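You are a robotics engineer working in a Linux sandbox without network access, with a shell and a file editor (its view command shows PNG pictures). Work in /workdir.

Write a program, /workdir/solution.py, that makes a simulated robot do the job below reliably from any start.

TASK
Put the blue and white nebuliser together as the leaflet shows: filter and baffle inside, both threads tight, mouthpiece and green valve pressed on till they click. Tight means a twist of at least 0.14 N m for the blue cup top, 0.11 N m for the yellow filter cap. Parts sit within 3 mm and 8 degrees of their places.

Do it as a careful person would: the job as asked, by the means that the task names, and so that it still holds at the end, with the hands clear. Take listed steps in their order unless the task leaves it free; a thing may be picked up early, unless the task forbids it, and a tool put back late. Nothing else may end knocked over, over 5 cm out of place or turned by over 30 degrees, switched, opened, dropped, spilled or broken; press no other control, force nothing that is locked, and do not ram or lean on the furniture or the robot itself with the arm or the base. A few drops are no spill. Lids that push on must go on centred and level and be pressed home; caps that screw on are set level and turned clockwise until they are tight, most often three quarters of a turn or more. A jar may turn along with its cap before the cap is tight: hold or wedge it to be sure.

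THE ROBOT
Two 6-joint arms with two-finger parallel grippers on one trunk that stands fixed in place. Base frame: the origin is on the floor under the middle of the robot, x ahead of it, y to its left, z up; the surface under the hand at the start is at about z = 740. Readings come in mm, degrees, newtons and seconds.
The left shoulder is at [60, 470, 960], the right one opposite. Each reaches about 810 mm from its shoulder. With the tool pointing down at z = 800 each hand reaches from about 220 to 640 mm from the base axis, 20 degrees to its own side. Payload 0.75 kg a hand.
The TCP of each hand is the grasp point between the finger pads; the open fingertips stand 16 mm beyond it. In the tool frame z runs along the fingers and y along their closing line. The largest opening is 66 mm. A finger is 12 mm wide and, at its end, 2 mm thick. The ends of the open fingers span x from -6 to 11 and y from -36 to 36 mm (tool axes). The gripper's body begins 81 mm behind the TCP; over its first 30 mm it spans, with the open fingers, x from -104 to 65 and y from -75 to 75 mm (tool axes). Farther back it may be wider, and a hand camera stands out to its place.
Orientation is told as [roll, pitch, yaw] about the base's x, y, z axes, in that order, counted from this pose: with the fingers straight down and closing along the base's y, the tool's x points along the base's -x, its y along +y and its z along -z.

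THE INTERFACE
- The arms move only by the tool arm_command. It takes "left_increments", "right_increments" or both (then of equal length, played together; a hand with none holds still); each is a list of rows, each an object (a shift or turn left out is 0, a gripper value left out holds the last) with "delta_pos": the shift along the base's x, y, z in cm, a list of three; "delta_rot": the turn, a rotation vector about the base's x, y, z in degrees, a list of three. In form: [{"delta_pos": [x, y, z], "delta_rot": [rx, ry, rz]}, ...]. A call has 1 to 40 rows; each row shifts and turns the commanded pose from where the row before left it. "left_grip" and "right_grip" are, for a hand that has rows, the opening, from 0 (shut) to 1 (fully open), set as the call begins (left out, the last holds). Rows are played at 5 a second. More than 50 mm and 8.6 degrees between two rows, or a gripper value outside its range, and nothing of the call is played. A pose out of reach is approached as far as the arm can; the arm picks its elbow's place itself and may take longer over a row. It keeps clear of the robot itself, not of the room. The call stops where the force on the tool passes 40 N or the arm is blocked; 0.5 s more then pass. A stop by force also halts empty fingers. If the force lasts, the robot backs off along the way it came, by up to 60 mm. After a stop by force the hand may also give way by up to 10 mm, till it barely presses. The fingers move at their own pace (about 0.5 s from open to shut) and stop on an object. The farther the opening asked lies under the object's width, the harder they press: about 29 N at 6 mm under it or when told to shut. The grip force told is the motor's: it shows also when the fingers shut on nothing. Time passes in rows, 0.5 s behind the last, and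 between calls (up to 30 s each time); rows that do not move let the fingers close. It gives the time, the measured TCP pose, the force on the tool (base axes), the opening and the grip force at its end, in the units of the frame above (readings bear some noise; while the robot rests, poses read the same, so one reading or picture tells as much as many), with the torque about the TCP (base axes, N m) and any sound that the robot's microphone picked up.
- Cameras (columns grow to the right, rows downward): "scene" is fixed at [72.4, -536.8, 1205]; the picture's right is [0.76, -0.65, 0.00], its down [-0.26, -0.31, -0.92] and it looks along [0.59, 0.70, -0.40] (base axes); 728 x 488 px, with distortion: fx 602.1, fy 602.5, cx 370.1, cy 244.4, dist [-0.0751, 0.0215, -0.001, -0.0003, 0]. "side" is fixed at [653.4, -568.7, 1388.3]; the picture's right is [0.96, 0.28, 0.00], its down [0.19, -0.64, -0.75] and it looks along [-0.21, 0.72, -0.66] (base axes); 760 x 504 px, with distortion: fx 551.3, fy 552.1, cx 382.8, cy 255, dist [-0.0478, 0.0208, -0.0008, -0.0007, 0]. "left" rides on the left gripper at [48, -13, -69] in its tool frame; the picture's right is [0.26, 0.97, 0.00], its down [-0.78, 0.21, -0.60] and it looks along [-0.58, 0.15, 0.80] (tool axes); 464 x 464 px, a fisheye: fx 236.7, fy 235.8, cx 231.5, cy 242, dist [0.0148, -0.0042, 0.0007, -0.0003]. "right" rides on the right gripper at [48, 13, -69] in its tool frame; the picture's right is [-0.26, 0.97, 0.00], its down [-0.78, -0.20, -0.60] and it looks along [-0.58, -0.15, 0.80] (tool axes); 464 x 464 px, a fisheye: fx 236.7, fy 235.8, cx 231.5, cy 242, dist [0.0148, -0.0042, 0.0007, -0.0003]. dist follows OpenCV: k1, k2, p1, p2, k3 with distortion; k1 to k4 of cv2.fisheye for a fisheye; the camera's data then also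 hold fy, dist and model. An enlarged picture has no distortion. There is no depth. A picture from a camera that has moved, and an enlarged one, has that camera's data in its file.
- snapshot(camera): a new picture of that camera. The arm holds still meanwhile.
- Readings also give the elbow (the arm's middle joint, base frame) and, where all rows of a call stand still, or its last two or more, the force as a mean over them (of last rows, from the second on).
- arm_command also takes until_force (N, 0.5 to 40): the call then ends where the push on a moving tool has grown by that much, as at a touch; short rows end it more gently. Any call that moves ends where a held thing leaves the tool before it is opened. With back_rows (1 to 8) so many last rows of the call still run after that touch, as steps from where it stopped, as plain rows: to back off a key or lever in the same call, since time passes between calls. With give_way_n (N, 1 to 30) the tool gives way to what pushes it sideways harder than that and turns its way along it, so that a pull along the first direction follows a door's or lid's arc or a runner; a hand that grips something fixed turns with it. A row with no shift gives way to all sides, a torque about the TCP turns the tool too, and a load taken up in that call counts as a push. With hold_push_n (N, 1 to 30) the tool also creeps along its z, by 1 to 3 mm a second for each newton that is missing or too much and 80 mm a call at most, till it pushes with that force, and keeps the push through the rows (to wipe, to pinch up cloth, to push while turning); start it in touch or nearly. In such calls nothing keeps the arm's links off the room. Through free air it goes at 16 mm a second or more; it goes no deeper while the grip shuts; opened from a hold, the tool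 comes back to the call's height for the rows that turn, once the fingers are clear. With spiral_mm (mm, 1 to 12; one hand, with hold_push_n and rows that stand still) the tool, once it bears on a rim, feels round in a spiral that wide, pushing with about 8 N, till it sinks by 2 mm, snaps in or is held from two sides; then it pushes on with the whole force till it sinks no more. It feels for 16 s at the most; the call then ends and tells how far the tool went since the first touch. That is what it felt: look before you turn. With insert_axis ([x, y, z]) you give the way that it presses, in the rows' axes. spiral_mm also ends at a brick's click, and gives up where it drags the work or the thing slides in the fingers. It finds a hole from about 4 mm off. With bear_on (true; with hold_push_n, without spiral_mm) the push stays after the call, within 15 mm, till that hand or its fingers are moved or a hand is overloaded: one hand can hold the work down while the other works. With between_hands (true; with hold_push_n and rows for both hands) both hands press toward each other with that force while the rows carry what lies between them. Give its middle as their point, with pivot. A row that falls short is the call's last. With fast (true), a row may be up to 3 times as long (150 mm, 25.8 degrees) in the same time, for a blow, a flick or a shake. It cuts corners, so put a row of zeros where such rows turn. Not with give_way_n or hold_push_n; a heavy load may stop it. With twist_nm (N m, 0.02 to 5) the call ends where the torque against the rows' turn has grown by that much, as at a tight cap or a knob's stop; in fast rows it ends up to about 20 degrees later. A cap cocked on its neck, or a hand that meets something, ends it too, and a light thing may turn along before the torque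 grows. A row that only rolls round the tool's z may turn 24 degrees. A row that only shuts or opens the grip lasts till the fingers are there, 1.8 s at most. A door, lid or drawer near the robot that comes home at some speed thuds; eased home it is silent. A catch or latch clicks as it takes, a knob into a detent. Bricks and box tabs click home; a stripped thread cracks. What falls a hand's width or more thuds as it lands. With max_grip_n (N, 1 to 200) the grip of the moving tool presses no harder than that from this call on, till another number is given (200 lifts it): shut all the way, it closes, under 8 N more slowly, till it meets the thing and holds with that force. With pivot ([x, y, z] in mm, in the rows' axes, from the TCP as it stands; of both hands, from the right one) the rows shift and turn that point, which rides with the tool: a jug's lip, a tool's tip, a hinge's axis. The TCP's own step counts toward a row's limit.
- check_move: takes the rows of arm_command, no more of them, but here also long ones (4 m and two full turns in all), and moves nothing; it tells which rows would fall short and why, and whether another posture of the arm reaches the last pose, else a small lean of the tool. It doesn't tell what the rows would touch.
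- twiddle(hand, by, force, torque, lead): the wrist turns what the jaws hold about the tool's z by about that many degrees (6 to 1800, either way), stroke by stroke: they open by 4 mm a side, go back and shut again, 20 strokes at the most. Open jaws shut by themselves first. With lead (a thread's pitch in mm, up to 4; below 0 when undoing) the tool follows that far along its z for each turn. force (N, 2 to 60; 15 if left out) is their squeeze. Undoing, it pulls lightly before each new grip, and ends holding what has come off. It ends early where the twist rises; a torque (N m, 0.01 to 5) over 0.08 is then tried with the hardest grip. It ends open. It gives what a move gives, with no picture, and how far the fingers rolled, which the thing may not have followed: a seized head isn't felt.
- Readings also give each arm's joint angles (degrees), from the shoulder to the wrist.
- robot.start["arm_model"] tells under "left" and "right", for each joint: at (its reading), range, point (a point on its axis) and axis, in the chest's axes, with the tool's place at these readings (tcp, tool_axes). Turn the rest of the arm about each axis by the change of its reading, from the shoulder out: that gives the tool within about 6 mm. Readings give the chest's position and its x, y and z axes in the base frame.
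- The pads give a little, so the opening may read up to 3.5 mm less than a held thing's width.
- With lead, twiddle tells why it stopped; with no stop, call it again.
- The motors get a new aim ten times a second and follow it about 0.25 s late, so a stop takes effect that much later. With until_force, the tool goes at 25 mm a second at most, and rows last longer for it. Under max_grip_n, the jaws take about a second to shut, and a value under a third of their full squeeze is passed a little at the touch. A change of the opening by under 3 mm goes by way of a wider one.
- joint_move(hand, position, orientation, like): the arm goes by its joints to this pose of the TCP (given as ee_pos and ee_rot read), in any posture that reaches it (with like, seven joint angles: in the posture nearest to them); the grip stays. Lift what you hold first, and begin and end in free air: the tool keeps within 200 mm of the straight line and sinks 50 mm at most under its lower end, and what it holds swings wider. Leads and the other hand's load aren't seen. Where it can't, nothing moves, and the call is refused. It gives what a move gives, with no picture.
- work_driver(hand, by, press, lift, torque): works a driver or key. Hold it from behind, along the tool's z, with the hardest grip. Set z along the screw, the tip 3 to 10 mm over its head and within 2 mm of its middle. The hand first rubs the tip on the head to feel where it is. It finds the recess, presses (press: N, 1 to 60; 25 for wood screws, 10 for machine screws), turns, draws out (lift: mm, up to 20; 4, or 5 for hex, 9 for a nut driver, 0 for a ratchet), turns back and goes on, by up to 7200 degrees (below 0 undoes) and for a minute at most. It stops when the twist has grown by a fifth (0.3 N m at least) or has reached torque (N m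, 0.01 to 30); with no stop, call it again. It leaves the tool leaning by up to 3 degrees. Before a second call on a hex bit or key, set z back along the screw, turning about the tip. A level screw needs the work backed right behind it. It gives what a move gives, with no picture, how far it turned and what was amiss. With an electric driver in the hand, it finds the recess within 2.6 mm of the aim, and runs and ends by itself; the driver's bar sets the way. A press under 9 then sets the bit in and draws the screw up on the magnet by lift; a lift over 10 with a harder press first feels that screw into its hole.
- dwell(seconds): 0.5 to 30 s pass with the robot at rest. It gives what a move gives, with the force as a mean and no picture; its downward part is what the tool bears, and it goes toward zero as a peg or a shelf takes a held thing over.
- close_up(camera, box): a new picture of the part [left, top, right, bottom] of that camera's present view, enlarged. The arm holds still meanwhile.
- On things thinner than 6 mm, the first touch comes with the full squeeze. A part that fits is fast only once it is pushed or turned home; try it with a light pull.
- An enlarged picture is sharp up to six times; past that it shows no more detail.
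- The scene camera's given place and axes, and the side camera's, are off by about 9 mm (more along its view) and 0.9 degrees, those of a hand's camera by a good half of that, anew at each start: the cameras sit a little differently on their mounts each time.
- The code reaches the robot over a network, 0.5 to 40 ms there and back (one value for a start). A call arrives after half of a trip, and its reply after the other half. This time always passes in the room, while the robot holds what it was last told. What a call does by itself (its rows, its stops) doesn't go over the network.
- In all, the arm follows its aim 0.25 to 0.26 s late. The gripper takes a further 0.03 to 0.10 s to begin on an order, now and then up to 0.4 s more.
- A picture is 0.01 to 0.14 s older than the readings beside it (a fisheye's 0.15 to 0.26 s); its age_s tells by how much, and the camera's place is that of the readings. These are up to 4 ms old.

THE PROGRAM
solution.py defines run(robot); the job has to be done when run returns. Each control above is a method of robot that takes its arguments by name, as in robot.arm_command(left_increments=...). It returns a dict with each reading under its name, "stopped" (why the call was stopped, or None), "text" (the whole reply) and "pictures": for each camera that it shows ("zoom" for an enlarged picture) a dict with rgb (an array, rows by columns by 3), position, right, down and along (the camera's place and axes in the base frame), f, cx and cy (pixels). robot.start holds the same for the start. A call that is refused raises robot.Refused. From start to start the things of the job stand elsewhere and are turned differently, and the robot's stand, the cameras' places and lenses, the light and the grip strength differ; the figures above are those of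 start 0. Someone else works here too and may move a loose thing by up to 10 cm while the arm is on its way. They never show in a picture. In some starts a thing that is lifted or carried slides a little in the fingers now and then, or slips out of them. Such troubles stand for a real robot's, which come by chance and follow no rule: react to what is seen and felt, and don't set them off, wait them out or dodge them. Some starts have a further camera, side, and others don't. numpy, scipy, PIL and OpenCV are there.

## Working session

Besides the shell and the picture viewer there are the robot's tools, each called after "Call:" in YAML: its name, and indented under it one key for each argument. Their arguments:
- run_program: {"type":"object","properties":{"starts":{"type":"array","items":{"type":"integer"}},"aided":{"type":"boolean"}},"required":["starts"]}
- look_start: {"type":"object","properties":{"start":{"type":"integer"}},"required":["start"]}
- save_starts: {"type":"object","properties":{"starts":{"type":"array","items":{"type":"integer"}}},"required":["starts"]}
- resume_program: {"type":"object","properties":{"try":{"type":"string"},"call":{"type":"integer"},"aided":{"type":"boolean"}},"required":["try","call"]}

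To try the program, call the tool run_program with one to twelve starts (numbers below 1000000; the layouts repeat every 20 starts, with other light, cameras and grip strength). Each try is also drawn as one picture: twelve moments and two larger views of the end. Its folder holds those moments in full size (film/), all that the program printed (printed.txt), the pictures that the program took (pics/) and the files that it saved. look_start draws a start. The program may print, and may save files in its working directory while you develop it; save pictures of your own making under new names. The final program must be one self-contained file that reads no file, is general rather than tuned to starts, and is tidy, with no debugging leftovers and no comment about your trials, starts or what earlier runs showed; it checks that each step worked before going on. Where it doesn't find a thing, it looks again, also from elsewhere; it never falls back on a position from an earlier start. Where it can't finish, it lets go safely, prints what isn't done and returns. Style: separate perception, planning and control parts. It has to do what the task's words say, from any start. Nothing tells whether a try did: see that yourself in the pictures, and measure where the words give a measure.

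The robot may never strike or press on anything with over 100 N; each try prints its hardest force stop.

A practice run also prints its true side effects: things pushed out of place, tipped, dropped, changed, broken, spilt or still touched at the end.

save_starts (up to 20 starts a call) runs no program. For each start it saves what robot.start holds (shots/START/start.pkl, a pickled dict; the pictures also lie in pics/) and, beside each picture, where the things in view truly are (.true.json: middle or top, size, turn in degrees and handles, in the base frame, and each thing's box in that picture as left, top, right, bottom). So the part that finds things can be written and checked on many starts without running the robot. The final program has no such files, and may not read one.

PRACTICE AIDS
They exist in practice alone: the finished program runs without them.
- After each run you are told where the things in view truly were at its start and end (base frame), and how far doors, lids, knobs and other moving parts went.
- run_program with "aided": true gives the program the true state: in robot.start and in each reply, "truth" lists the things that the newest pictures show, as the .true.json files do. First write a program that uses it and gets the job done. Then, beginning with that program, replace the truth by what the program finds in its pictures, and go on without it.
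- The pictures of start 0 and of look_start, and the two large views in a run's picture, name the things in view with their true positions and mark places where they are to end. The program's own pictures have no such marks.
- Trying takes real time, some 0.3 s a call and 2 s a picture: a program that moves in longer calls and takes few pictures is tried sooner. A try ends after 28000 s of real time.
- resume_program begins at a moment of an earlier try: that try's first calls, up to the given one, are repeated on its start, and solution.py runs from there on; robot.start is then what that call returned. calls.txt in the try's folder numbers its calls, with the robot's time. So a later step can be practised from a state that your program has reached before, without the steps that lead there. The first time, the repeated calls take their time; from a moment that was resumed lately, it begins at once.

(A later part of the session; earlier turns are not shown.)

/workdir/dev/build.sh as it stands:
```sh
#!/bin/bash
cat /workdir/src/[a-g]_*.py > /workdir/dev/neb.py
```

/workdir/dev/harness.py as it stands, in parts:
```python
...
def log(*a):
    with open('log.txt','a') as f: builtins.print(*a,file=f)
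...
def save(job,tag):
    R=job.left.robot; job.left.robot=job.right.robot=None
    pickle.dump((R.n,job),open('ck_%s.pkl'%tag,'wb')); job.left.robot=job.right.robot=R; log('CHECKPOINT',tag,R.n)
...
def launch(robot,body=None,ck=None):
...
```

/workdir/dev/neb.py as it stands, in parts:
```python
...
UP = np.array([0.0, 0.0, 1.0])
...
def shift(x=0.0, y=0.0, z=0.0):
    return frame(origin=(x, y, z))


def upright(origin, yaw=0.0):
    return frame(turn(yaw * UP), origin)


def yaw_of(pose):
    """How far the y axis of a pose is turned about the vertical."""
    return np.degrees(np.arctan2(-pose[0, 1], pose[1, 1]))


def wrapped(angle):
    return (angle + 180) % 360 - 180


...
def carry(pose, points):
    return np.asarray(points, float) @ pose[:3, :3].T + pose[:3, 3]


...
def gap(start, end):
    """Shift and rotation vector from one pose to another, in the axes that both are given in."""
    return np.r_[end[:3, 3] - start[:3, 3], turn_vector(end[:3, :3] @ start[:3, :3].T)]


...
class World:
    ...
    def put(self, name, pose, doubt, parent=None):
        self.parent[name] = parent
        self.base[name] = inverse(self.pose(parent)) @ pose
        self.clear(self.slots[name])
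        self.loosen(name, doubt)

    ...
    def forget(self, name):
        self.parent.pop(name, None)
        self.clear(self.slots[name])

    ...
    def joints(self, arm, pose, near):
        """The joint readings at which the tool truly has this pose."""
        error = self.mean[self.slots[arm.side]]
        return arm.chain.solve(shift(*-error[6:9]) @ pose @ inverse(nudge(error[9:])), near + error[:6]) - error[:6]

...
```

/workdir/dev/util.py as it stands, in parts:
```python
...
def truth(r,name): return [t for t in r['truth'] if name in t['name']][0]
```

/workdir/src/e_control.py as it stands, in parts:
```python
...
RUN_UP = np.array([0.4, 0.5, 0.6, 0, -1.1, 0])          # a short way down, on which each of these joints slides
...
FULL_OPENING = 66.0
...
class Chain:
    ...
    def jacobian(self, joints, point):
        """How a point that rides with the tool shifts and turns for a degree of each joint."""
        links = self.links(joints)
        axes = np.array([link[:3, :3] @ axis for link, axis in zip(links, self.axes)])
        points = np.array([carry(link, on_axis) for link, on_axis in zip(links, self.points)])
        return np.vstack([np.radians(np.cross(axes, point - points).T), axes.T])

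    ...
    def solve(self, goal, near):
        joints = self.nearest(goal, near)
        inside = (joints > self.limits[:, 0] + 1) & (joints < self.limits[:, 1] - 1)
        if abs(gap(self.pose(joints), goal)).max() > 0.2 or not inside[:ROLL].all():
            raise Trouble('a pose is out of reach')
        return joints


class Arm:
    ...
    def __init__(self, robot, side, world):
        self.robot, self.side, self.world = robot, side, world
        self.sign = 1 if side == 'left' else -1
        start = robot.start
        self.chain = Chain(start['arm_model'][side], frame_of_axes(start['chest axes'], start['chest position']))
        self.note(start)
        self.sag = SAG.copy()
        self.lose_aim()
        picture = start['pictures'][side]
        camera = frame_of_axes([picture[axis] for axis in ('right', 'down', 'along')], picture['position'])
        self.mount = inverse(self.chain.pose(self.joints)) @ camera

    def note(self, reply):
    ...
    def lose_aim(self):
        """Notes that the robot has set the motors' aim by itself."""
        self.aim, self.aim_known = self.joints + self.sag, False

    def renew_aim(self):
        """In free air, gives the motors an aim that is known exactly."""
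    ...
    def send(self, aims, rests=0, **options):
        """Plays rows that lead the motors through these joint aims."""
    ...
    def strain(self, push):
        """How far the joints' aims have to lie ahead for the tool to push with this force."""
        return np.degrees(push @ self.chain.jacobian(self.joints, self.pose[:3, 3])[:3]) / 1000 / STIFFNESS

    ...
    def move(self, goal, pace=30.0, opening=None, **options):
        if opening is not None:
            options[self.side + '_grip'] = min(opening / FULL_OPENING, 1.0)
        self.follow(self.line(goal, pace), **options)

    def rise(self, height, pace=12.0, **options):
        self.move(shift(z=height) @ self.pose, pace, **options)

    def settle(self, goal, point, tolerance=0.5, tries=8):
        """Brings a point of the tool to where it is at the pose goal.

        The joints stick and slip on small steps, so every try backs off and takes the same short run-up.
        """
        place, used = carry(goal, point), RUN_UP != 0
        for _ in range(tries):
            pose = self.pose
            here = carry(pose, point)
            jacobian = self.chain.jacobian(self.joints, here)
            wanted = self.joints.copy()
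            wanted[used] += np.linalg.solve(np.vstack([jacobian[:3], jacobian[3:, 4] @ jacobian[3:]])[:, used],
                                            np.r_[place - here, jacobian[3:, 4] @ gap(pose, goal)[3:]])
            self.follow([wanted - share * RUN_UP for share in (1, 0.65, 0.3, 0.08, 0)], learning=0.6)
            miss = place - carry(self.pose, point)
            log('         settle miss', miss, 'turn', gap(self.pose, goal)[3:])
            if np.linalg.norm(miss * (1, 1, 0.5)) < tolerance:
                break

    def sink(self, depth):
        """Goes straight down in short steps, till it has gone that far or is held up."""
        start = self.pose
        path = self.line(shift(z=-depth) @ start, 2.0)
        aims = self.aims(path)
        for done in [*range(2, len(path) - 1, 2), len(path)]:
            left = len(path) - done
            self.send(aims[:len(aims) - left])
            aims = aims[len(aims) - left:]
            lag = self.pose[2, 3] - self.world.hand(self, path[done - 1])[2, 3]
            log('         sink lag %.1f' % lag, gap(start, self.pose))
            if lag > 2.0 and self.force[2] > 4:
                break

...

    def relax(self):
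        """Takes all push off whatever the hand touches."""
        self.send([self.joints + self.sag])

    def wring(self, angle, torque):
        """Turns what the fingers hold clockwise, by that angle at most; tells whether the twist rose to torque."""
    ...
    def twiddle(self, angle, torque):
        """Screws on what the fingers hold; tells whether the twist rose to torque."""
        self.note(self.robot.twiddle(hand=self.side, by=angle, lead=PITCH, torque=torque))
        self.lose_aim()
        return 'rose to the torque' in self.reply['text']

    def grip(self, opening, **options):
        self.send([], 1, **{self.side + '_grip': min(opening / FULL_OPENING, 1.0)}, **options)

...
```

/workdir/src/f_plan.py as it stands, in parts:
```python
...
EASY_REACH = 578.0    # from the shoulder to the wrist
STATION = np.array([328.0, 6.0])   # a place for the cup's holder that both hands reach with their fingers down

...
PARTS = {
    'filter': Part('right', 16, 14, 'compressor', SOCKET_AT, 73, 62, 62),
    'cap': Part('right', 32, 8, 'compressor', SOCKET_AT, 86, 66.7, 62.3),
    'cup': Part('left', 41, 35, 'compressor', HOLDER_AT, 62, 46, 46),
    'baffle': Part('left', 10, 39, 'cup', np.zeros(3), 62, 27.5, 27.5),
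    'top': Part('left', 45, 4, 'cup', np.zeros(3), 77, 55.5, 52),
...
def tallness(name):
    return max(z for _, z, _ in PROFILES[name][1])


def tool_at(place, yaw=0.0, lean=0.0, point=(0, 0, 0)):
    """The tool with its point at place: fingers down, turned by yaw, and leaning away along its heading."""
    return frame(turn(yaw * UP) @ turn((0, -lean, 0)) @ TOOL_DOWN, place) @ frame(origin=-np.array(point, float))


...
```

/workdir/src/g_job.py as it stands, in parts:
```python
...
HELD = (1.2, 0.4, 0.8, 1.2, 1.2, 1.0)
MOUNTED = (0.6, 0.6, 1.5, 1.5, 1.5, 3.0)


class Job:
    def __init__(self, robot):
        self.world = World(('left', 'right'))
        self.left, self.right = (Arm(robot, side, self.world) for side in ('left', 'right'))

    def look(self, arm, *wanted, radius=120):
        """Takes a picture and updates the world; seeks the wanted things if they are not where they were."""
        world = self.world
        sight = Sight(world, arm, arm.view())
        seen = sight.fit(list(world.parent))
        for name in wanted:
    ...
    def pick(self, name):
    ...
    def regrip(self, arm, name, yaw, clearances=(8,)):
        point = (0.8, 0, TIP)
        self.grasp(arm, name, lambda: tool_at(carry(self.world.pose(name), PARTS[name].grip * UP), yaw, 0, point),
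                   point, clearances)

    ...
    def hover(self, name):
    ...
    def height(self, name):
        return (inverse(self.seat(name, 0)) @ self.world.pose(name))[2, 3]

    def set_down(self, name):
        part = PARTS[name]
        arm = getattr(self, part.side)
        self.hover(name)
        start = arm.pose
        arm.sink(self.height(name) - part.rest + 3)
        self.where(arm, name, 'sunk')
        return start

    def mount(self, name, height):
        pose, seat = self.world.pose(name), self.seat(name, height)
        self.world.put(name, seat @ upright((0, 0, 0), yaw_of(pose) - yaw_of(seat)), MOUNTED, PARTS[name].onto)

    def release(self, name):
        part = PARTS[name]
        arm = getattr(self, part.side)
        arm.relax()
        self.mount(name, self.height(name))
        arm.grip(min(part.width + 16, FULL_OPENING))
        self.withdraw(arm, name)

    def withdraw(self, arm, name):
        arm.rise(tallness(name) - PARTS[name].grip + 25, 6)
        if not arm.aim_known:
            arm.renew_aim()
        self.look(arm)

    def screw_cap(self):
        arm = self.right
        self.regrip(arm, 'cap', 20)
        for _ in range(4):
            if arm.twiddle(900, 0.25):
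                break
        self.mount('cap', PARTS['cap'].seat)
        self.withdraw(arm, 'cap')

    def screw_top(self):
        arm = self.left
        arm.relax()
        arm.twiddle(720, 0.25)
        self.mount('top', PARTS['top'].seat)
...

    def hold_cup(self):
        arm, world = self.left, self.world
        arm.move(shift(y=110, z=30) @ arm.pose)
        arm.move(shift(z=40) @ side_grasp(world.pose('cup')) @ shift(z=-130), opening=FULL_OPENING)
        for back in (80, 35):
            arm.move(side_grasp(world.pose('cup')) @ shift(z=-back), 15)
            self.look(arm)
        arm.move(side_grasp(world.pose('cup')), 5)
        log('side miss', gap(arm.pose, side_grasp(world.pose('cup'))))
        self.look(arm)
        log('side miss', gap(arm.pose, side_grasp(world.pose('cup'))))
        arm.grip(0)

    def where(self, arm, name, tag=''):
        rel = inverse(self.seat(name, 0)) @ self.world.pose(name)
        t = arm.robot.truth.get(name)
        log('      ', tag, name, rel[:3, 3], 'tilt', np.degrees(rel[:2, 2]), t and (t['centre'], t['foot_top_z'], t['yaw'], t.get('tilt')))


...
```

```bash
cd /workdir && python3 - <<'EOF'
p='/workdir/src/e_control.py'; s=open(p).read()
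a=s.index('    def sink(self'); b=s.index('    def relax(self')
s=s[:a]+s[b:]
s=s.replace('''        place, used = carry(goal, point), RUN_UP != 0
''','''        place, used, wanted = carry(goal, point), RUN_UP != 0, self.joints.copy()
''')
s=s.replace('''            wanted = self.joints.copy()
            wanted[used] += np.linalg.solve(np.vstack([jacobian[:3], jacobian[3:, 4] @ jacobian[3:]])[:, used],
                                            np.r_[place - here, jacobian[3:, 4] @ gap(pose, goal)[3:]])
''','''            matrix = np.vstack([jacobian[:3], jacobian[3:, 4] @ jacobian[3:]])[:, used]
            error = np.r_[place - here, jacobian[3:, 4] @ gap(pose, goal)[3:]]
            wanted[used] = self.joints[used] + np.linalg.solve(matrix, error)
''')
s=s.replace('''        self.lose_aim()
        return 'rose to the torque' in self.reply['text']
''','''        self.lose_aim()
        return 'twist' in (self.reply['stopped'] or '')
''')
s+='''class Plunge:
    """The way straight down from where an arm has just settled."""

    def __init__(self, arm):
        self.arm, self.start, self.lead = arm, arm.pose, arm.aim - arm.joints

    @property
    def depth(self):
        return self.start[2, 3] - self.arm.pose[2, 3]

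    def aim(self, depth):
        return self.arm.world.joints(self.arm, shift(z=-depth) @ self.start, self.arm.joints) + self.lead

    def press(self, force):
        """Presses down with this force; tells how far that moved the tool."""
        before = self.depth
        self.arm.send(np.linspace(self.arm.aim, self.aim(before) + self.arm.strain(-force * UP), 4)[1:], 1)
        log('         press %d' % force, gap(self.start, self.arm.pose), self.arm.force)
        return self.depth - before

    def sink(self, depth):
        """Goes down to this depth or till it is held up; a light push eases a part over a chamfer."""
        while self.depth < depth - 1:
            before = self.depth
            self.arm.send([self.aim(before + step) for step in (2, 4)])
            log('         sink', gap(self.start, self.arm.pose), self.arm.force)
            if self.depth < before + 1 and self.press(7) < 1:
                break


'''
open(p,'w').write(s)
p='/workdir/src/g_job.py'; s=open(p).read()
a=s.index('    def set_down(self'); b=s.index('    def hold_cup(self')
s=s[:a]+'''    def set_down(self, name):
        part = PARTS[name]
        arm = getattr(self, part.side)
        self.hover(name)
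        plunge = Plunge(arm)
        plunge.sink(self.height(name) - part.rest + 3)
        self.where(arm, name, 'sunk')
        return plunge

    def mount(self, name, height):
        pose, seat = self.world.pose(name), self.seat(name, height)
        self.world.put(name, seat @ upright((0, 0, 0), yaw_of(pose) - yaw_of(seat)), MOUNTED, PARTS[name].onto)
        self.world.forget({'cap': 'filter', 'top': 'baffle'}.get(name, name + '_'))

    def release(self, name, height):
        part = PARTS[name]
        arm = getattr(self, part.side)
        arm.relax()
        self.mount(name, height)
        arm.grip(min(part.width + 16, FULL_OPENING))
        arm.rise(tallness(name) - part.grip + 25, 6)
        if not arm.aim_known:
            arm.renew_aim()
        self.look(arm)

    def screw_cap(self):
        arm = self.right
        self.regrip(arm, 'cap', 20)
        for _ in range(4):
            if arm.twiddle(900, 0.25):
                break
        self.release('cap', PARTS['cap'].seat)

    def screw_top(self):
        arm = self.left
        arm.relax()
        arm.twiddle(720, 0.25)
        self.release('top', PARTS['top'].seat)

'''+s[b:]
s=s.replace("MOUNTED = (0.6, 0.6, 1.5, 1.5, 1.5, 3.0)","MOUNTED = (0.5, 0.5, 0.7, 1.0, 1.0, 3.0)")
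s=s.replace("        self.world.forget({'cap': 'filter', 'top': 'baffle'}.get(name, name + '_'))\n","        if name in COVERS:\n            self.world.forget(COVERS[name])\n")
s=s.replace("\n\nclass Job:","COVERS = {'cap': 'filter', 'top': 'baffle'}\n\n\nclass Job:")
open(p,'w').write(s)
EOF
sed -i 's/STATION = np.array(\[328.0, 6.0\])/STATION = np.array([332.0, 6.0])/' src/f_plan.py
sh dev/build.sh; cat > solution.py <<'EOF'
import sys; sys.path.insert(0,'/workdir/dev')
from harness import *
def body(j):
    L,Rr=j.left,j.right; R=L.robot; j.world.forget('filter')
    L.move(tool_at((310,30,900))); j.look(L,'compressor')
    L.move(tool_at((470,190,900))); j.look(L,'cup','baffle','top','mouthpiece','valve')
    for n in ('cup','baffle'):
        j.pick(n); j.set_down(n); j.release(n,PARTS[n].rest); save(j,n)
    j.pick('top'); j.set_down('top'); j.screw_top(); save(j,'top')
    j.hold_cup(); save(j,'held')
    def st(t): log('             ',t,'twist %.2f'%(Rr.torque@Rr.pose[:3,2]*-1),'top',R.truth['top']['yaw'],'cup',R.truth['cup']['yaw'],'rel',wrapped(R.truth['top']['yaw']-R.truth['cup']['yaw']),R.truth['top']['foot_top_z'],R.truth['top']['tilt'],R.truth['compressor']['centre'],R.truth['compressor']['yaw'],R.truth['compressor']['tilt'])
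    top=j.world.pose('top')
    Rr.move(tool_at(carry(top,(0,0,0))+(0,-130,130),110))
    j.regrip(Rr,'top',110,(45,8)); save(j,'both'); Rr.grip(0); st('gripped')
    log(Rr.wring(40,.25)); st('wrung'); Rr.send([],3); st('rest')
def run(robot): launch(robot,body,'/workdir/runs/026_start7/ck_captight.pkl')
EOF
```

```text
(no output)
```

Call:
resume_program:
  try: "026_start7"
  call: 126
  aided: true

```text
start 7: the program ran to its end; ended at 559 s after 172 calls; force stops 0; side effects: neb cup is still touched; neb top is still touched; picture: runs/027_start7/film.png
truly, at the start (base frame, mm): nebuliser compressor middle [531.0, -11.0, 776.0], turned -97.0 degrees; white air filter middle [505.0, -205.0, 756.0], turned -90.0 degrees; medicine cup middle [585.0, 147.0, 775.0], turned -90.0 degrees; orange baffle middle [503.0, 147.0, 769.0], turned -90.0 degrees; yellow filter cap middle [585.0, -205.0, 757.0], turned -90.0 degrees; blue cup top middle [503.0, 240.0, 764.0], turned -90.0 degrees; white mouthpiece middle [580.0, 240.0, 765.0], turned -90.0 degrees; green valve cap middle [545.0, 195.0, 752.0], turned -90.0 degrees; nebuliser parts tray middle [545.0, 195.0, 748.0], turned -90.0 degrees; air filter tray middle [545.0, -205.0, 746.0], turned -90.0 degrees
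truly, at the end (base frame, mm): nebuliser compressor middle [293.0, -33.0, 776.0], turned -101.0 degrees; white air filter middle [292.0, -83.0, 814.0], turned -102.0 degrees; medicine cup middle [309.0, 1.0, 817.0], turned 136.0 degrees; orange baffle middle [308.0, 2.0, 839.0], turned 155.0 degrees; yellow filter cap middle [291.0, -84.0, 816.0], turned -95.0 degrees; blue cup top middle [309.0, 1.0, 861.0], turned -124.0 degrees; white mouthpiece middle [580.0, 240.0, 765.0], turned -90.0 degrees; green valve cap middle [545.0, 195.0, 752.0], turned -90.0 degrees; nebuliser parts tray middle [545.0, 195.0, 748.0], turned -90.0 degrees; air filter tray middle [545.0, -205.0, 746.0], turned -90.0 degrees
```

```bash
cd /workdir && grep -E 'sunk|press|CHECK' runs/027_start7/log.txt | cut -c1-150; awk '/sunk top/,0' runs/027_start7/log.txt | grep -v -E '^     [+-](comp|filt|cap|mouth|valve)' | cut -c1-260
```

```text
LOOK #129 left ('compressor',) 0.1s err [-1.4 -0.1 -0.1  0.6  1.8  1.9  1.3 -0.   0.7 -0.  -0.  -0.  -0.   0.  -0. ]
     +compressor sh 0.79 sc 0.87 [299.1 -30.2 740. ] yaw -101.1  TRUE [293. -33. 740.] yaw -101.0 tilt 0
     +cap        sh 1.00 sc 0.87 [297.2 -80.8 800.9] yaw -4.4 in compressor [50.   7.8 60.9] tilt [0. 0.] TRUE [291. -84. 802.] yaw -95.0 tilt 0
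LOOK #156 left ('compressor',) 0.5s err [-1.1  0.1 -0.2  1.2  1.7  2.9  1.5  2.   2.  -0.3  0.  -0.3 -0.  -0.   0. ]
     +compressor sh 0.62 sc 0.88 [294.4 -30.5 740. ] yaw -100.4  TRUE [293. -33. 740.] yaw -101.0 tilt 0
     +cap        sh 1.00 sc 0.85 [293.2 -81.2 801.2] yaw -3.7 in compressor [50.1  7.9 61.2] tilt [0.  0.2] TRUE [291. -84. 802.] yaw -95.0 tilt 0
LOOK #159 left ('compressor',) 0.3s err [-1.1  0.2 -0.2  1.2  1.7  2.9  1.5  2.   2.4 -0.1  0.  -0.2 -0.  -0.   0. ]
     +compressor sh 0.57 sc 0.87 [294.4 -30.5 740. ] yaw -100.4  TRUE [293. -33. 740.] yaw -101.0 tilt 0
     +cap        sh 1.00 sc 0.86 [293.1 -81.3 801.4] yaw -3.8 in compressor [50.2  7.9 61.4] tilt [0.  0.1] TRUE [291. -84. 802.] yaw -95.0 tilt 0
         press 7 [  1.1  -0.6 -16.7  -0.2  -0.2  -0.2] [ 0.2 -0.7 11.5]
       sunk cup [ 0.1 -0.6 46.1] tilt [ 0.  -0.1] ([308.0, 2.0, 817.0], [786.0, 848.0], -79.0, 0)
     +compressor sh 0.57 sc 0.87 [294.4 -30.7 740. ] yaw -100.5  TRUE [293. -33. 740.] yaw -101.0 tilt 0
     +cap        sh 1.00 sc 0.85 [293.1 -81.6 801.3] yaw -3.8 in compressor [50.2  8.  61.3] tilt [0.1 0.1] TRUE [291. -84. 802.] yaw -95.0 tilt 0
     +cup        sh 1.00 sc 0.70 [309.    5.  786.2] yaw 10.5 in compressor [-37.8   7.9  46.2] tilt [ 0.4 -0.4] TRUE [308.   2. 786.] yaw -78.0 tilt 
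CHECKPOINT cup 180
LOOK #198 left ('compressor',) 0.4s err [-1.1  0.2 -0.4  1.3  1.9  2.8  1.5  1.9  1.8 -0.   0.1 -0.5 -0.  -0.   0. ]
     +compressor sh 0.52 sc 0.93 [294.8 -30.8 740. ] yaw -100.7  TRUE [293. -33. 740.] yaw -101.0 tilt 0
     +cap        sh 1.00 sc 0.87 [293.4 -81.7 801.3] yaw -4.0 in compressor [50.3  8.  61.3] tilt [0.1 0.1] TRUE [291. -84. 802.] yaw -95.0 tilt 0
     +cup        sh 0.81 sc 0.61 [309.6   4.8 786.3] yaw 10.3 in compressor [-37.8   7.8  46.3] tilt [ 0.5 -0.5] TRUE [308.   2. 786.] yaw -78.0 tilt 
LOOK #201 left ('compressor',) 0.4s err [-1.1  0.2 -0.4  1.3  1.9  2.7  1.5  1.9  1.7 -0.1 -0.1 -0.2  0.  -0.   0.1]
     +compressor sh 0.48 sc 0.94 [294.9 -30.7 740. ] yaw -100.7  TRUE [293. -33. 740.] yaw -101.0 tilt 0
     +cap        sh 1.00 sc 0.87 [293.5 -81.6 801.2] yaw -4.0 in compressor [50.3  8.  61.2] tilt [0.2 0. ] TRUE [291. -84. 802.] yaw -95.0 tilt 0
     +cup        sh 0.80 sc 0.60 [309.6   5.  786.3] yaw 10.3 in compressor [-37.8   7.8  46.3] tilt [ 0.5 -0.5] TRUE [308.   2. 786.] yaw -78.0 tilt 
         press 7 [ -0.4  -0.7 -19.7  -0.1  -0.2  -0. ] [-0.6  2.3 10.8]
       sunk baffle [-2.6 -1.5 44.4] tilt [0.9 0.5] ([305.0, 0.0, 857.0], [832.0, 882.0], -72.0, 1)
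     +compressor sh 0.50 sc 0.93 [295.  -30.8 740. ] yaw -100.7  TRUE [293. -33. 740.] yaw -101.0 tilt 0
     +cap        sh 1.00 sc 0.85 [293.6 -81.7 801.2] yaw -4.0 in compressor [50.3  8.1 61.2] tilt [ 0.2 -0. ] TRUE [291. -84. 802.] yaw -95.0 tilt 0
     +cup        sh 0.98 sc 0.64 [309.8   4.8 786.4] yaw 10.3 in compressor [-37.7   7.9  46.4] tilt [ 0.4 -0.6] TRUE [308.   2. 786.] yaw -77.0 tilt 
CHECKPOINT baffle 224
LOOK #244 left ('compressor',) 0.4s err [-1.1  0.  -0.4  1.3  2.2  2.6  1.5  1.6  0.4 -0.   0.  -0.3  0.   0.   0. ]
     +compressor sh 0.39 sc 0.94 [295.  -30.2 740. ] yaw -100.7  TRUE [293. -33. 740.] yaw -101.0 tilt 0
     +cap        sh 1.00 sc 0.87 [293.6 -81.1 801.1] yaw -4.1 in compressor [50.3  8.1 61.1] tilt [ 0.3 -0.1] TRUE [291. -84. 802.] yaw -95.0 tilt 0
     +cup        sh 0.50 sc 0.46 [309.7   5.4 786.5] yaw 10.3 in compressor [-37.7   7.9  46.5] tilt [ 0.5 -0.6] TRUE [308.   2. 786.] yaw -77.0 tilt 
LOOK #247 left ('compressor',) 0.3s err [-1.1  0.  -0.4  1.3  2.2  2.6  1.5  1.6  0.3  0.  -0.  -0.1  0.   0.   0. ]
     +compressor sh 0.37 sc 0.94 [295.  -30.2 740. ] yaw -100.7  TRUE [293. -33. 740.] yaw -101.0 tilt 0
     +cap        sh 1.00 sc 0.88 [293.7 -81.1 801. ] yaw -4.0 in compressor [50.3  8.1 61. ] tilt [ 0.3 -0.1] TRUE [291. -84. 802.] yaw -95.0 tilt 0
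     +cup        sh 0.45 sc 0.48 [309.8   5.4 786.5] yaw 10.3 in compressor [-37.7   7.9  46.5] tilt [ 0.5 -0.7] TRUE [308.   2. 786.] yaw -77.0 tilt 
         press 7 [  0.4   0.5 -24.4  -0.2  -0.    0.1] [ 0.9 -0.2 12.1]
       sunk top [ 0.8 -0.1 54.8] tilt [0.6 0.4] ([309.0, 2.0, 862.0], [842.0, 883.0], -83.0, 0)
     +compressor sh 0.57 sc 0.92 [295.4 -30.3 740. ] yaw -100.7  TRUE [293. -33. 740.] yaw -101.0 tilt 0
     +cap        sh 1.00 sc 0.88 [294.  -81.3 801. ] yaw -4.1 in compressor [50.4  8.1 61. ] tilt [ 0.3 -0.2] TRUE [291. -84. 802.] yaw -95.0 tilt 0
     -cup        sh 0.13 sc 0.73 [310.2   5.3 786.5] yaw 10.3 in compressor [-37.7   7.9  46.5] tilt [ 0.5 -0.7] TRUE [308.   2. 786.] yaw 136.0 tilt 
CHECKPOINT top 273
     +compressor sh 0.58 sc 0.89 [295.7 -29.9 740. ] yaw -100.7  TRUE [293. -33. 740.] yaw -101.0 tilt 0
     -cup        sh 0.26 sc 0.05 [310.4   5.7 786.8] yaw 10.3 in compressor [-37.7   7.9  46.8] tilt [ 0.5 -0.7] TRUE [308.   2. 786.] yaw 136.0 tilt 
     +compressor sh 0.49 sc 0.86 [295.7 -29.8 740. ] yaw -100.7  TRUE [293. -33. 740.] yaw -101.0 tilt 0
     -cup        sh 0.30 sc 0.07 [310.4   5.7 786.8] yaw 10.4 in compressor [-37.7   7.8  46.8] tilt [ 0.4 -0.7] TRUE [308.   2. 786.] yaw 136.0 tilt 
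     +compressor sh 0.40 sc 0.85 [295.7 -29.9 740. ] yaw -100.6  TRUE [293. -33. 740.] yaw -101.0 tilt 0
     -cup        sh 0.28 sc 0.13 [310.3   5.6 786.8] yaw 10.6 in compressor [-37.6   7.8  46.8] tilt [ 0.4 -0.7] TRUE [308.   2. 786.] yaw 136.0 tilt 
CHECKPOINT held 286
     +compressor sh 0.59 sc 0.86 [295.2 -30.4 740. ] yaw -100.8  TRUE [293. -33. 740.] yaw -101.0 tilt 0
     +cap        sh 1.00 sc 0.84 [293.6 -81.3 801.1] yaw -4.3 in compressor [50.3  8.1 61.1] tilt [ 0.4 -0.3] TRUE [291. -84. 802.] yaw -95.0 tilt 0
     +compressor sh 0.48 sc 0.85 [295.1 -30.5 740. ] yaw -100.9  TRUE [293. -33. 740.] yaw -101.0 tilt 0
     +cap        sh 1.00 sc 0.81 [293.5 -81.4 801.1] yaw -4.3 in compressor [50.2  8.1 61.1] tilt [ 0.4 -0.3] TRUE [291. -84. 802.] yaw -95.0 tilt 0
CHECKPOINT both 295
       sunk top [ 0.8 -0.1 54.8] tilt [0.6 0.4] ([309.0, 2.0, 862.0], [842.0, 883.0], -83.0, 0)
  #266 445.1 l 1 [306.4, -4.8, 859.1] [-0.5, -2.8, -23.9] F [-0.5, 1.3, -1.0] T [-0.11, -0.06, -0.01] w 43.7 32.8  
  #267 503.4 l twiddle [301.2, -1.4, 852.1] [0.4, 3.4, 154.0] F [-0.2, -1.9, -1.1] T [0.01, -0.04, 0.03] w 66.0 0.0 {'hand': 'left', 'by': 720, 'lead': 2.0, 'torque': 0.25} ['fingers rolled: 720.0', 'strokes: 5']
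  #268 504.1 l 1 [301.3, -1.3, 852.1] [0.4, 3.4, 154.0] F [0.8, -1.7, -0.3] T [0.02, -0.03, 0.01] w 66.0 0.0  
  #269 505.1 l 1 [301.3, -1.3, 852.2] [0.4, 3.4, 153.9] F [0.3, -1.7, 0.1] T [-0.02, -0.02, 0.02] w 61.1 0.0 {'left_grip': 0.92} 
  #270 508.3 l 13 [301.4, -0.2, 913.2] [0.3, 3.2, 154.2] F [0.1, -1.4, -2.6] T [-0.08, -0.08, 0.01] w 61.1 0.1  
  #271 509.0 l joint_move [301.6, -0.9, 913.1] [0.5, 3.4, 154.3] F [1.8, -4.5, 0.8] T [0.09, 0.05, 0.01] w 61.1 0.1 {'hand': 'left', 'position': [302.85845733555544, -2.9295355610242417, 927.8573336753528], 'orientation': [1.5837683163731755, 4.743390810005835
  #272 509.8 l 1 [301.6, -0.9, 913.1] [0.5, 3.4, 154.3] F [1.3, -2.9, 0.6] T [0.08, 0.07, -0.02] w 61.1 0.1  
LOOK #273 left () 0.3s err [-1.1  0.  -0.4  1.4  2.3  2.6  1.5  1.6  0.2 -0.7 -0.  -0.1 -0.  -0.2  0. ]
     -cup        sh 0.13 sc 0.73 [310.2   5.3 786.5] yaw 10.3 in compressor [-37.7   7.9  46.5] tilt [ 0.5 -0.7] TRUE [308.   2. 786.] yaw 136.0 tilt 0
     +top        sh 1.00 sc 0.80 [309.4   5.  838.7] yaw -174.9 in cup [-0.1  0.  52.2] tilt [-0.4  0.2] TRUE [308.   2. 841.] yaw -83.0 tilt 0
CHECKPOINT top 273
  #274 512.2 l 8 [304.1, 110.0, 947.3] [0.9, 4.1, 154.4] F [2.2, -3.4, 0.4] T [0.07, 0.11, -0.01] w 61.1 0.0  
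  #275 520.9 l 40 [301.8, 131.8, 902.4] [-52.9, 20.9, 22.4] F [-1.2, -0.3, 1.7] T [0.08, -0.04, 0.03] w 66.0 0.0 {'left_grip': 1.0} 
  #276 523.9 l 12 [299.9, 134.8, 891.9] [-7.2, 67.3, 80.5] F [-0.9, 0.4, 1.3] T [0.09, -0.03, 0.03] w 66.0 0.0 {'left_grip': 1.0} 
  #277 526.0 l 8 [298.6, 89.0, 836.6] [-7.2, 66.9, 80.8] F [-0.1, 2.2, 1.0] T [-0.03, -0.03, -0.09] w 66.0 0.1  
  #278 526.8 l 1 [298.7, 88.9, 836.6] [-7.2, 66.9, 80.7] F [-1.4, 1.0, 1.6] T [0.01, -0.01, -0.08] w 66.0 0.2  
LOOK #279 left () 0.4s err [-1.1 -0.1 -0.3  1.3  2.3  2.6  1.4  1.5 -0.5 -0.4  0.2  0.2 -0.   0.1 -0. ]
     -cup        sh 0.26 sc 0.05 [310.4   5.7 786.8] yaw 10.3 in compressor [-37.7   7.9  46.8] tilt [ 0.5 -0.7] TRUE [308.   2. 786.] yaw 136.0 tilt 0
     +top        sh 1.00 sc 0.90 [309.9   5.2 839.8] yaw -174.9 in cup [ 0.2 -0.2 53.1] tilt [-0.1  0.1] TRUE [308.   2. 841.] yaw -83.0 tilt 0
  #280 528.9 l 6 [297.8, 47.0, 819.9] [-6.4, 67.0, 81.7] F [-1.3, 2.0, 1.9] T [-0.09, 0.02, -0.09] w 66.0 0.1  
  #281 529.7 l 1 [298.0, 46.9, 819.8] [-6.4, 67.0, 81.7] F [-0.9, 2.0, 1.7] T [-0.1, 0.01, -0.03] w 66.0 0.1  
LOOK #282 left () 0.3s err [-1.1 -0.1 -0.3  1.3  2.4  2.6  1.4  1.5 -1.1 -0.1  0.   0.3 -0.   0.1 -0. ]
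     -cup        sh 0.30 sc 0.07 [310.4   5.7 786.8] yaw 10.4 in compressor [-37.7   7.8  46.8] tilt [ 0.4 -0.7] TRUE [308.   2. 786.] yaw 136.0 tilt 0
     +top        sh 1.00 sc 0.89 [309.8   5.3 839.9] yaw -174.8 in cup [ 0.1 -0.1 53.1] tilt [0.1 0.1] TRUE [308.   2. 841.] yaw -83.0 tilt 0
  #283 532.2 l 8 [298.2, 15.0, 809.6] [-6.7, 66.9, 81.3] F [-1.1, 1.7, 1.6] T [-0.08, 0.01, -0.07] w 66.0 0.0  
side miss [ 0.1  0.1 -0.6  0.1 -0.2  0.2]
  #284 532.9 l 1 [298.3, 14.9, 809.6] [-6.7, 66.9, 81.3] F [-1.5, 1.5, 0.8] T [-0.08, 0.03, -0.04] w 66.0 0.0  
LOOK #285 left () 0.4s err [-1.1 -0.2 -0.4  1.3  2.4  2.7  1.3  1.5 -1.8 -0.1 -0.   0.3 -0.   0.1  0. ]
     -cup        sh 0.28 sc 0.13 [310.3   5.6 786.8] yaw 10.6 in compressor [-37.6   7.8  46.8] tilt [ 0.4 -0.7] TRUE [308.   2. 786.] yaw 136.0 tilt 0
     +top        sh 1.00 sc 0.86 [309.7   5.4 840. ] yaw -174.6 in cup [ 0.2 -0.  53.2] tilt [0.3 0.2] TRUE [308.   2. 841.] yaw -83.0 tilt 0
side miss [-0.1  0.4 -0.6  0.2 -0.2  0.2]
  #286 534.8 l 1 [298.6, 14.6, 809.5] [-6.6, 66.9, 81.4] F [-0.9, 2.7, 3.5] T [-0.13, 0.01, -0.05] w 38.8 33.3 {'left_grip': 0.0} 
CHECKPOINT held 286
  #287 539.8 r 22 [309.8, -137.9, 959.1] [3.0, 2.5, 108.4] F [-2.2, -3.3, -0.6] T [0.12, -0.05, -0.05] w 66.0 0.1  
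  #288 542.2 r 9 [312.1, -5.5, 939.3] [2.5, 1.6, 108.3] F [-3.6, -6.0, -1.2] T [0.06, -0.1, 0.01] w 66.0 0.0 {'right_grip': 1.0} 
  #289 542.9 r 1 [312.1, -5.4, 939.3] [2.5, 1.6, 108.3] F [-2.5, -5.7, -2.3] T [0.07, -0.04, 0.01] w 66.0 0.2  
LOOK #290 right ('top',) 0.3s err [ 1.1  0.3 -0.5 -0.2 -2.3 -0.4 -1.3 -2.4  0.2 -0.3  0.2 -0.3  0.  -0.  -0.1]
     +top        sh 1.00 sc 0.79 [309.4   4.9 840. ] yaw -175.1 in cup [ 0.2 -0.  53.2] tilt [0.3 0.2] TRUE [309.   1. 841.] yaw -83.0 tilt 0
  #291 544.8 r 5 [315.0, -4.3, 903.8] [1.7, 1.4, 108.8] F [1.2, 1.5, 1.7] T [-0.1, 0.06, -0.01] w 66.0 0.1 {'right_grip': 1.0} 
  #292 545.5 r 1 [315.0, -4.4, 903.5] [1.7, 1.4, 108.8] F [0.2, 1.1, 2.2] T [-0.07, 0.09, 0.0] w 66.0 0.1  
LOOK #293 right ('top',) 0.3s err [ 1.1  0.2 -0.5 -0.2 -2.3 -0.4 -1.3 -2.3  0.2 -0.1  0.1 -0.1  0.   0.  -0. ]
     +top        sh 1.00 sc 0.79 [309.5   4.7 840.1] yaw -175.2 in cup [ 0.3 -0.  53.3] tilt [0.3 0.2] TRUE [309.   1. 841.] yaw -83.0 tilt 0
  #294 548.2 r 9 [315.3, -6.0, 866.3] [1.8, 1.3, 108.5] F [0.9, 0.7, 0.7] T [-0.11, 0.01, 0.01] w 66.0 0.0  
  #295 550.2 r 7 [315.1, -5.7, 858.2] [2.3, 1.8, 108.4] F [0.0, 0.9, 1.2] T [-0.13, 0.02, 0.0] w 66.0 0.1  
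         settle miss [-0.5 -0.1  1. ] turn [ 0.3 -0.2  0. ]
CHECKPOINT both 295
  #296 551.8 r 1 [313.9, -5.2, 857.9] [2.5, 1.8, 108.4] F [-2.2, -4.2, 1.2] T [0.27, -0.06, -0.02] w 42.5 33.1 {'right_grip': 0.0} 
              gripped twist -0.02 top -84.0 cup 136.0 rel 140.0 [841.0, 881.0] 0 [293.0, -33.0, 776.0] -101.0 0
  #297 557.8 r 27 [314.0, -5.3, 857.6] [0.6, 2.8, 68.4] F [-0.2, -0.2, 2.0] T [0.28, 0.06, 0.06] w 42.5 33.1 {'twist_nm': 0.25} 
False
              wrung twist 0.06 top -124.0 cup 136.0 rel 100.0 [840.0, 881.0] 0 [293.0, -33.0, 776.0] -101.0 0
  #298 558.9 r 3 [314.0, -5.4, 857.5] [0.6, 2.8, 68.4] F [0.2, -0.4, 1.7] T [0.23, 0.02, 0.03] w 42.5 33.1  
              rest twist 0.03 top -124.0 cup 136.0 rel 100.0 [840.0, 881.0] 0 [293.0, -33.0, 776.0] -101.0 0
```

View /workdir/runs/027_start7/film.png

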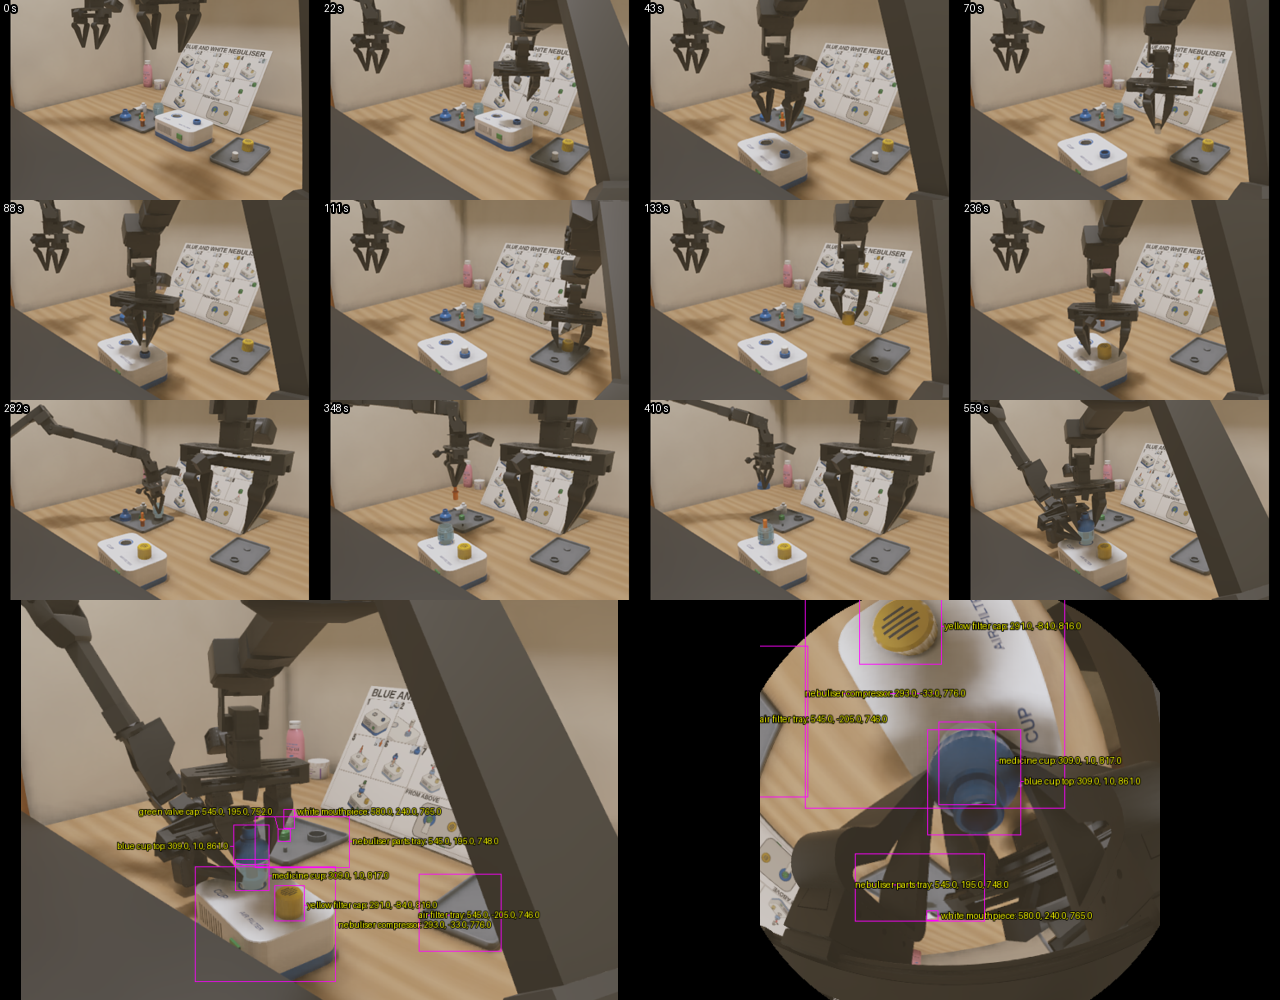

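```bash
cd /workdir && awk '/#186 /,/#224 /' runs/027_start7/log.txt | grep -v -E '^     [+-](comp|filt|cap|mouth|valve|top|cup)' | grep -v '^  #' | cut -c1-200; cat > solution.py <<'EOF'
import sys; sys.path.insert(0,'/workdir/dev')
from harness import *
def body(j):
    L,Rr=j.left,j.right; R=L.robot
    def st(t): log('             ',t,'twist %.2f'%(Rr.torque@Rr.pose[:3,2]*-1),'left %.2f'%L.torque[2],'top',R.truth['top']['yaw'],'cup',R.truth['cup']['yaw'],'rel',wrapped(R.truth['top']['yaw']-R.truth['cup']['yaw']),R.truth['top']['foot_top_z'],R.truth['top']['tilt'],R.truth['top']['centre'],Rr.reply['stopped'])
    aim=Rr.aim.copy(); e=np.eye(6)[5]
    for k in range(14):
        Rr.grip(0); done=Rr.wring(45,.25); st('wrung'); L.note(Rr.reply)
        if done: break
        Rr.grip(56); Rr.send([aim])
    Rr.send([],3); L.note(Rr.reply); st('rest'); save(j,'tight')
    for k in range(6):
        Rr.send([Rr.aim+e*2],2); L.note(Rr.reply); st('more')
def run(robot): launch(robot,body,'/workdir/runs/027_start7/ck_both.pkl')
EOF
tail -3 runs/027_start7/calls.txt | cut -c1-150
```

```text
LOOK #186 left ('baffle',) 0.3s err [-1.1  0.2 -0.2  1.3  1.8  2.8  1.5  1.9  2.2 -0.2 -0.   0.2  0.  -0.   0. ]
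     +baffle     sh 1.00 sc 0.83 [503.1 152.8 745.3] yaw 0.0  TRUE [504. 147. 744.] yaw -90.0 tilt 0
         settle miss [-0.1 -2.4  0.7] turn [ 0.  -0.1 -0. ]
         settle miss [-0.7  0.1  0.1] turn [ 0.1 -0.2  0.2]
LOOK #193 left () 0.6s err [-1.1  0.2 -0.3  1.3  1.8  2.8  1.5  1.9  2.1 -0.1  0.1  0.3  0.  -0.   0. ]
     +baffle     sh 0.53 sc 0.85 [503.3 152.2 769.2] yaw -0.5 in left [ 2.4  0.3 54.7] tilt [0.1 0. ] TRUE [504. 146. 769.] yaw -90.0 tilt 0
LOOK #198 left ('compressor',) 0.4s err [-1.1  0.2 -0.4  1.3  1.9  2.8  1.5  1.9  1.8 -0.   0.1 -0.5 -0.  -0.   0. ]
     +baffle     sh 0.53 sc 0.82 [307.8   5.3 874.9] yaw 15.5 in left [ 2.1  0.3 54.9] tilt [ 0.1 -0.1] TRUE [307.   3. 875.] yaw -74.0 tilt 1
LOOK #201 left ('compressor',) 0.4s err [-1.1  0.2 -0.4  1.3  1.9  2.7  1.5  1.9  1.7 -0.1 -0.1 -0.2  0.  -0.   0.1]
     +baffle     sh 0.51 sc 0.81 [308.6   3.4 855.3] yaw 16.0 in left [ 2.   0.3 55.1] tilt [-0.  -0.1] TRUE [308.   1. 856.] yaw -73.0 tilt 0
         settle miss [-0.2  0.7 -0.6] turn [ 0.2 -0.  -0.5]
         settle miss [-0.9  0.2 -0.1] turn [ 0.3 -0.1 -0.4]
         settle miss [-0.2 -0.1  1.4] turn [-0.1 -0.5 -0.1]
         settle miss [-1.2 -1.4  1.7] turn [-0.2 -0.1 -0.8]
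         settle miss [2.  0.6 0.1] turn [ 0.4 -0.2 -0.2]
         settle miss [-1.1  0.4 -1.6] turn [ 0.1 -0.2 -0.2]
         settle miss [-1.2  0.1 -0.2] turn [-0.1 -0.  -0.4]
         settle miss [1.9 1.  0.4] turn [ 0.2 -0.4  0. ]
        baffle [-2.1 -0.7 64.2] tilt [1.1 0.4] ([306.0, 1.0, 876.0], [851.0, 901.0], -73.0, 1)
         sink [ 0.   0.1 -3.6 -0.  -0.1  0. ] [ 0.5 -0.8  1.3]
         sink [-1.   0.1 -6.5 -0.  -0.1  0. ] [-0.5  0.7  1.8]
         sink [-0.8 -0.6 -8.8 -0.  -0.1  0. ] [-0.8 -1.1  0. ]
         sink [ -0.4  -0.7 -11.7  -0.   -0.1   0. ] [ 0.5 -0.2  1.6]
         sink [ -0.5  -0.5 -13.6  -0.   -0.1   0. ] [-1.   0.4  1.5]
         sink [ -0.5  -0.7 -15.8  -0.   -0.1   0.1] [ 0.6 -0.2  1. ]
         sink [ -0.2  -0.9 -17.9  -0.   -0.1   0.1] [0.5 0.4 1.4]
         sink [  0.   -1.5 -19.5  -0.2  -0.3   0.1] [ 1.9 -1.6  9.3]
         sink [  0.2  -1.5 -19.5  -0.2  -0.3   0.1] [ 0.6 -0.7 10. ]
         press 7 [ -0.4  -0.7 -19.7  -0.1  -0.2  -0. ] [-0.6  2.3 10.8]
       sunk baffle [-2.6 -1.5 44.4] tilt [0.9 0.5] ([305.0, 0.0, 857.0], [832.0, 882.0], -72.0, 1)
LOOK #224 left () 0.4s err [-1.1  0.2 -0.4  1.3  2.   2.7  1.5  1.9  1.7  0.1  0.1 -0.1 -0.   0.   0. ]
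296 551.8 s arm_command
297 557.8 s arm_command
298 558.9 s arm_command
```

Call:
resume_program:
  try: "027_start7"
  call: 295
  aided: true

```text
start 7: the program ran to its end; ended at 643 s after 37 calls; force stops 0; side effects: neb cup is still touched; neb top is still touched; picture: runs/028_start7/film.png
truly, at the start (base frame, mm): nebuliser compressor middle [531.0, -11.0, 776.0], turned -97.0 degrees; white air filter middle [505.0, -205.0, 756.0], turned -90.0 degrees; medicine cup middle [585.0, 147.0, 775.0], turned -90.0 degrees; orange baffle middle [503.0, 147.0, 769.0], turned -90.0 degrees; yellow filter cap middle [585.0, -205.0, 757.0], turned -90.0 degrees; blue cup top middle [503.0, 240.0, 764.0], turned -90.0 degrees; white mouthpiece middle [580.0, 240.0, 765.0], turned -90.0 degrees; green valve cap middle [545.0, 195.0, 752.0], turned -90.0 degrees; nebuliser parts tray middle [545.0, 195.0, 748.0], turned -90.0 degrees; air filter tray middle [545.0, -205.0, 746.0], turned -90.0 degrees
truly, at the end (base frame, mm): nebuliser compressor middle [293.0, -34.0, 776.0], turned -102.0 degrees; medicine cup middle [308.0, 0.0, 817.0], turned 135.0 degrees; orange baffle middle [308.0, 0.0, 839.0], turned 154.0 degrees; yellow filter cap middle [291.0, -85.0, 816.0], turned -95.0 degrees; blue cup top middle [307.0, -1.0, 858.0], turned -51.0 degrees; white mouthpiece middle [580.0, 240.0, 765.0], turned -90.0 degrees; green valve cap middle [545.0, 195.0, 752.0], turned -90.0 degrees; nebuliser parts tray middle [545.0, 195.0, 748.0], turned -90.0 degrees; air filter tray middle [545.0, -205.0, 746.0], turned -90.0 degrees
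```

```bash
cd /workdir && grep -v '^  #' runs/028_start7/log.txt | cut -c1-220; tail -16 runs/028_start7/log.txt | grep '^  #' | cut -c1-250
```

```text
              wrung twist 0.04 left -0.05 top -128.0 cup 136.0 rel 96.0 [840.0, 881.0] 0 [308.0, 1.0, 860.0] None
              wrung twist 0.05 left -0.03 top -173.0 cup 136.0 rel 51.0 [840.0, 881.0] 1 [308.0, 1.0, 860.0] None
              wrung twist 0.03 left -0.04 top 142.0 cup 136.0 rel 6.0 [839.0, 880.0] 1 [308.0, 1.0, 860.0] None
              wrung twist 0.06 left -0.04 top 98.0 cup 136.0 rel -38.0 [839.0, 880.0] 1 [308.0, 1.0, 859.0] None
              wrung twist -0.01 left 0.01 top 54.0 cup 136.0 rel -82.0 [839.0, 880.0] 1 [308.0, 1.0, 859.0] None
              wrung twist 0.08 left -0.01 top 9.0 cup 136.0 rel -127.0 [838.0, 879.0] 1 [308.0, 0.0, 859.0] None
              wrung twist 0.23 left -0.06 top -37.0 cup 136.0 rel -173.0 [838.0, 880.0] 2 [307.0, 0.0, 859.0] None
              wrung twist -0.03 left -0.20 top -50.0 cup 136.0 rel 174.0 [838.0, 879.0] 2 [308.0, -1.0, 858.0] stopped in row 13 (right hand): the torque grew by the amount asked; the commanded pose is now the measured o
              rest twist -0.06 left 0.06 top -50.0 cup 136.0 rel 174.0 [838.0, 879.0] 2 [308.0, -1.0, 858.0] None
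CHECKPOINT tight 326
              more twist 0.18 left -0.10 top -50.0 cup 136.0 rel 174.0 [838.0, 879.0] 2 [308.0, -1.0, 859.0] None
              more twist 0.42 left -0.36 top -51.0 cup 136.0 rel 173.0 [838.0, 879.0] 2 [307.0, -1.0, 858.0] None
              more twist 0.38 left -0.32 top -51.0 cup 136.0 rel 173.0 [838.0, 879.0] 2 [307.0, -1.0, 859.0] None
              more twist 0.22 left -0.21 top -51.0 cup 136.0 rel 173.0 [838.0, 879.0] 2 [308.0, -1.0, 859.0] None
              more twist 0.38 left -0.37 top -51.0 cup 136.0 rel 173.0 [838.0, 879.0] 2 [307.0, -1.0, 858.0] None
              more twist 0.49 left -0.44 top -51.0 cup 135.0 rel 174.0 [838.0, 879.0] 2 [307.0, -1.0, 858.0] None
  #326 636.5 r 3 [312.9, -6.4, 852.8] [1.6, 1.8, 93.7] F [1.0, 1.0, 2.5] T [-0.13, 0.09, -0.06] w 43.7 32.5  
  #327 637.6 r 3 [312.8, -6.5, 852.9] [1.6, 1.9, 93.5] F [-1.8, -2.4, 1.0] T [0.16, -0.17, 0.18] w 43.7 32.4  
  #328 638.8 r 3 [312.8, -6.3, 852.8] [1.6, 1.8, 92.9] F [1.2, 1.5, 1.3] T [-0.05, -0.02, 0.42] w 43.7 32.7  
  #329 639.9 r 3 [312.7, -5.8, 852.6] [1.4, 1.8, 90.6] F [-0.4, -2.1, -0.4] T [0.19, -0.22, 0.38] w 43.4 31.9  
  #330 641.1 r 3 [312.8, -6.6, 852.8] [1.4, 2.0, 87.7] F [-1.3, -3.1, 0.7] T [0.13, -0.15, 0.22] w 42.8 30.2  
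  #331 642.2 r 3 [312.7, -6.3, 852.7] [1.4, 2.0, 87.0] F [1.3, 1.7, 1.3] T [-0.06, -0.05, 0.38] w 42.8 29.8  
  #332 643.4 r 3 [312.7, -5.7, 852.8] [1.2, 1.9, 85.7] F [1.5, 2.2, 2.4] T [-0.06, -0.08, 0.49] w 42.8 29.3  
```

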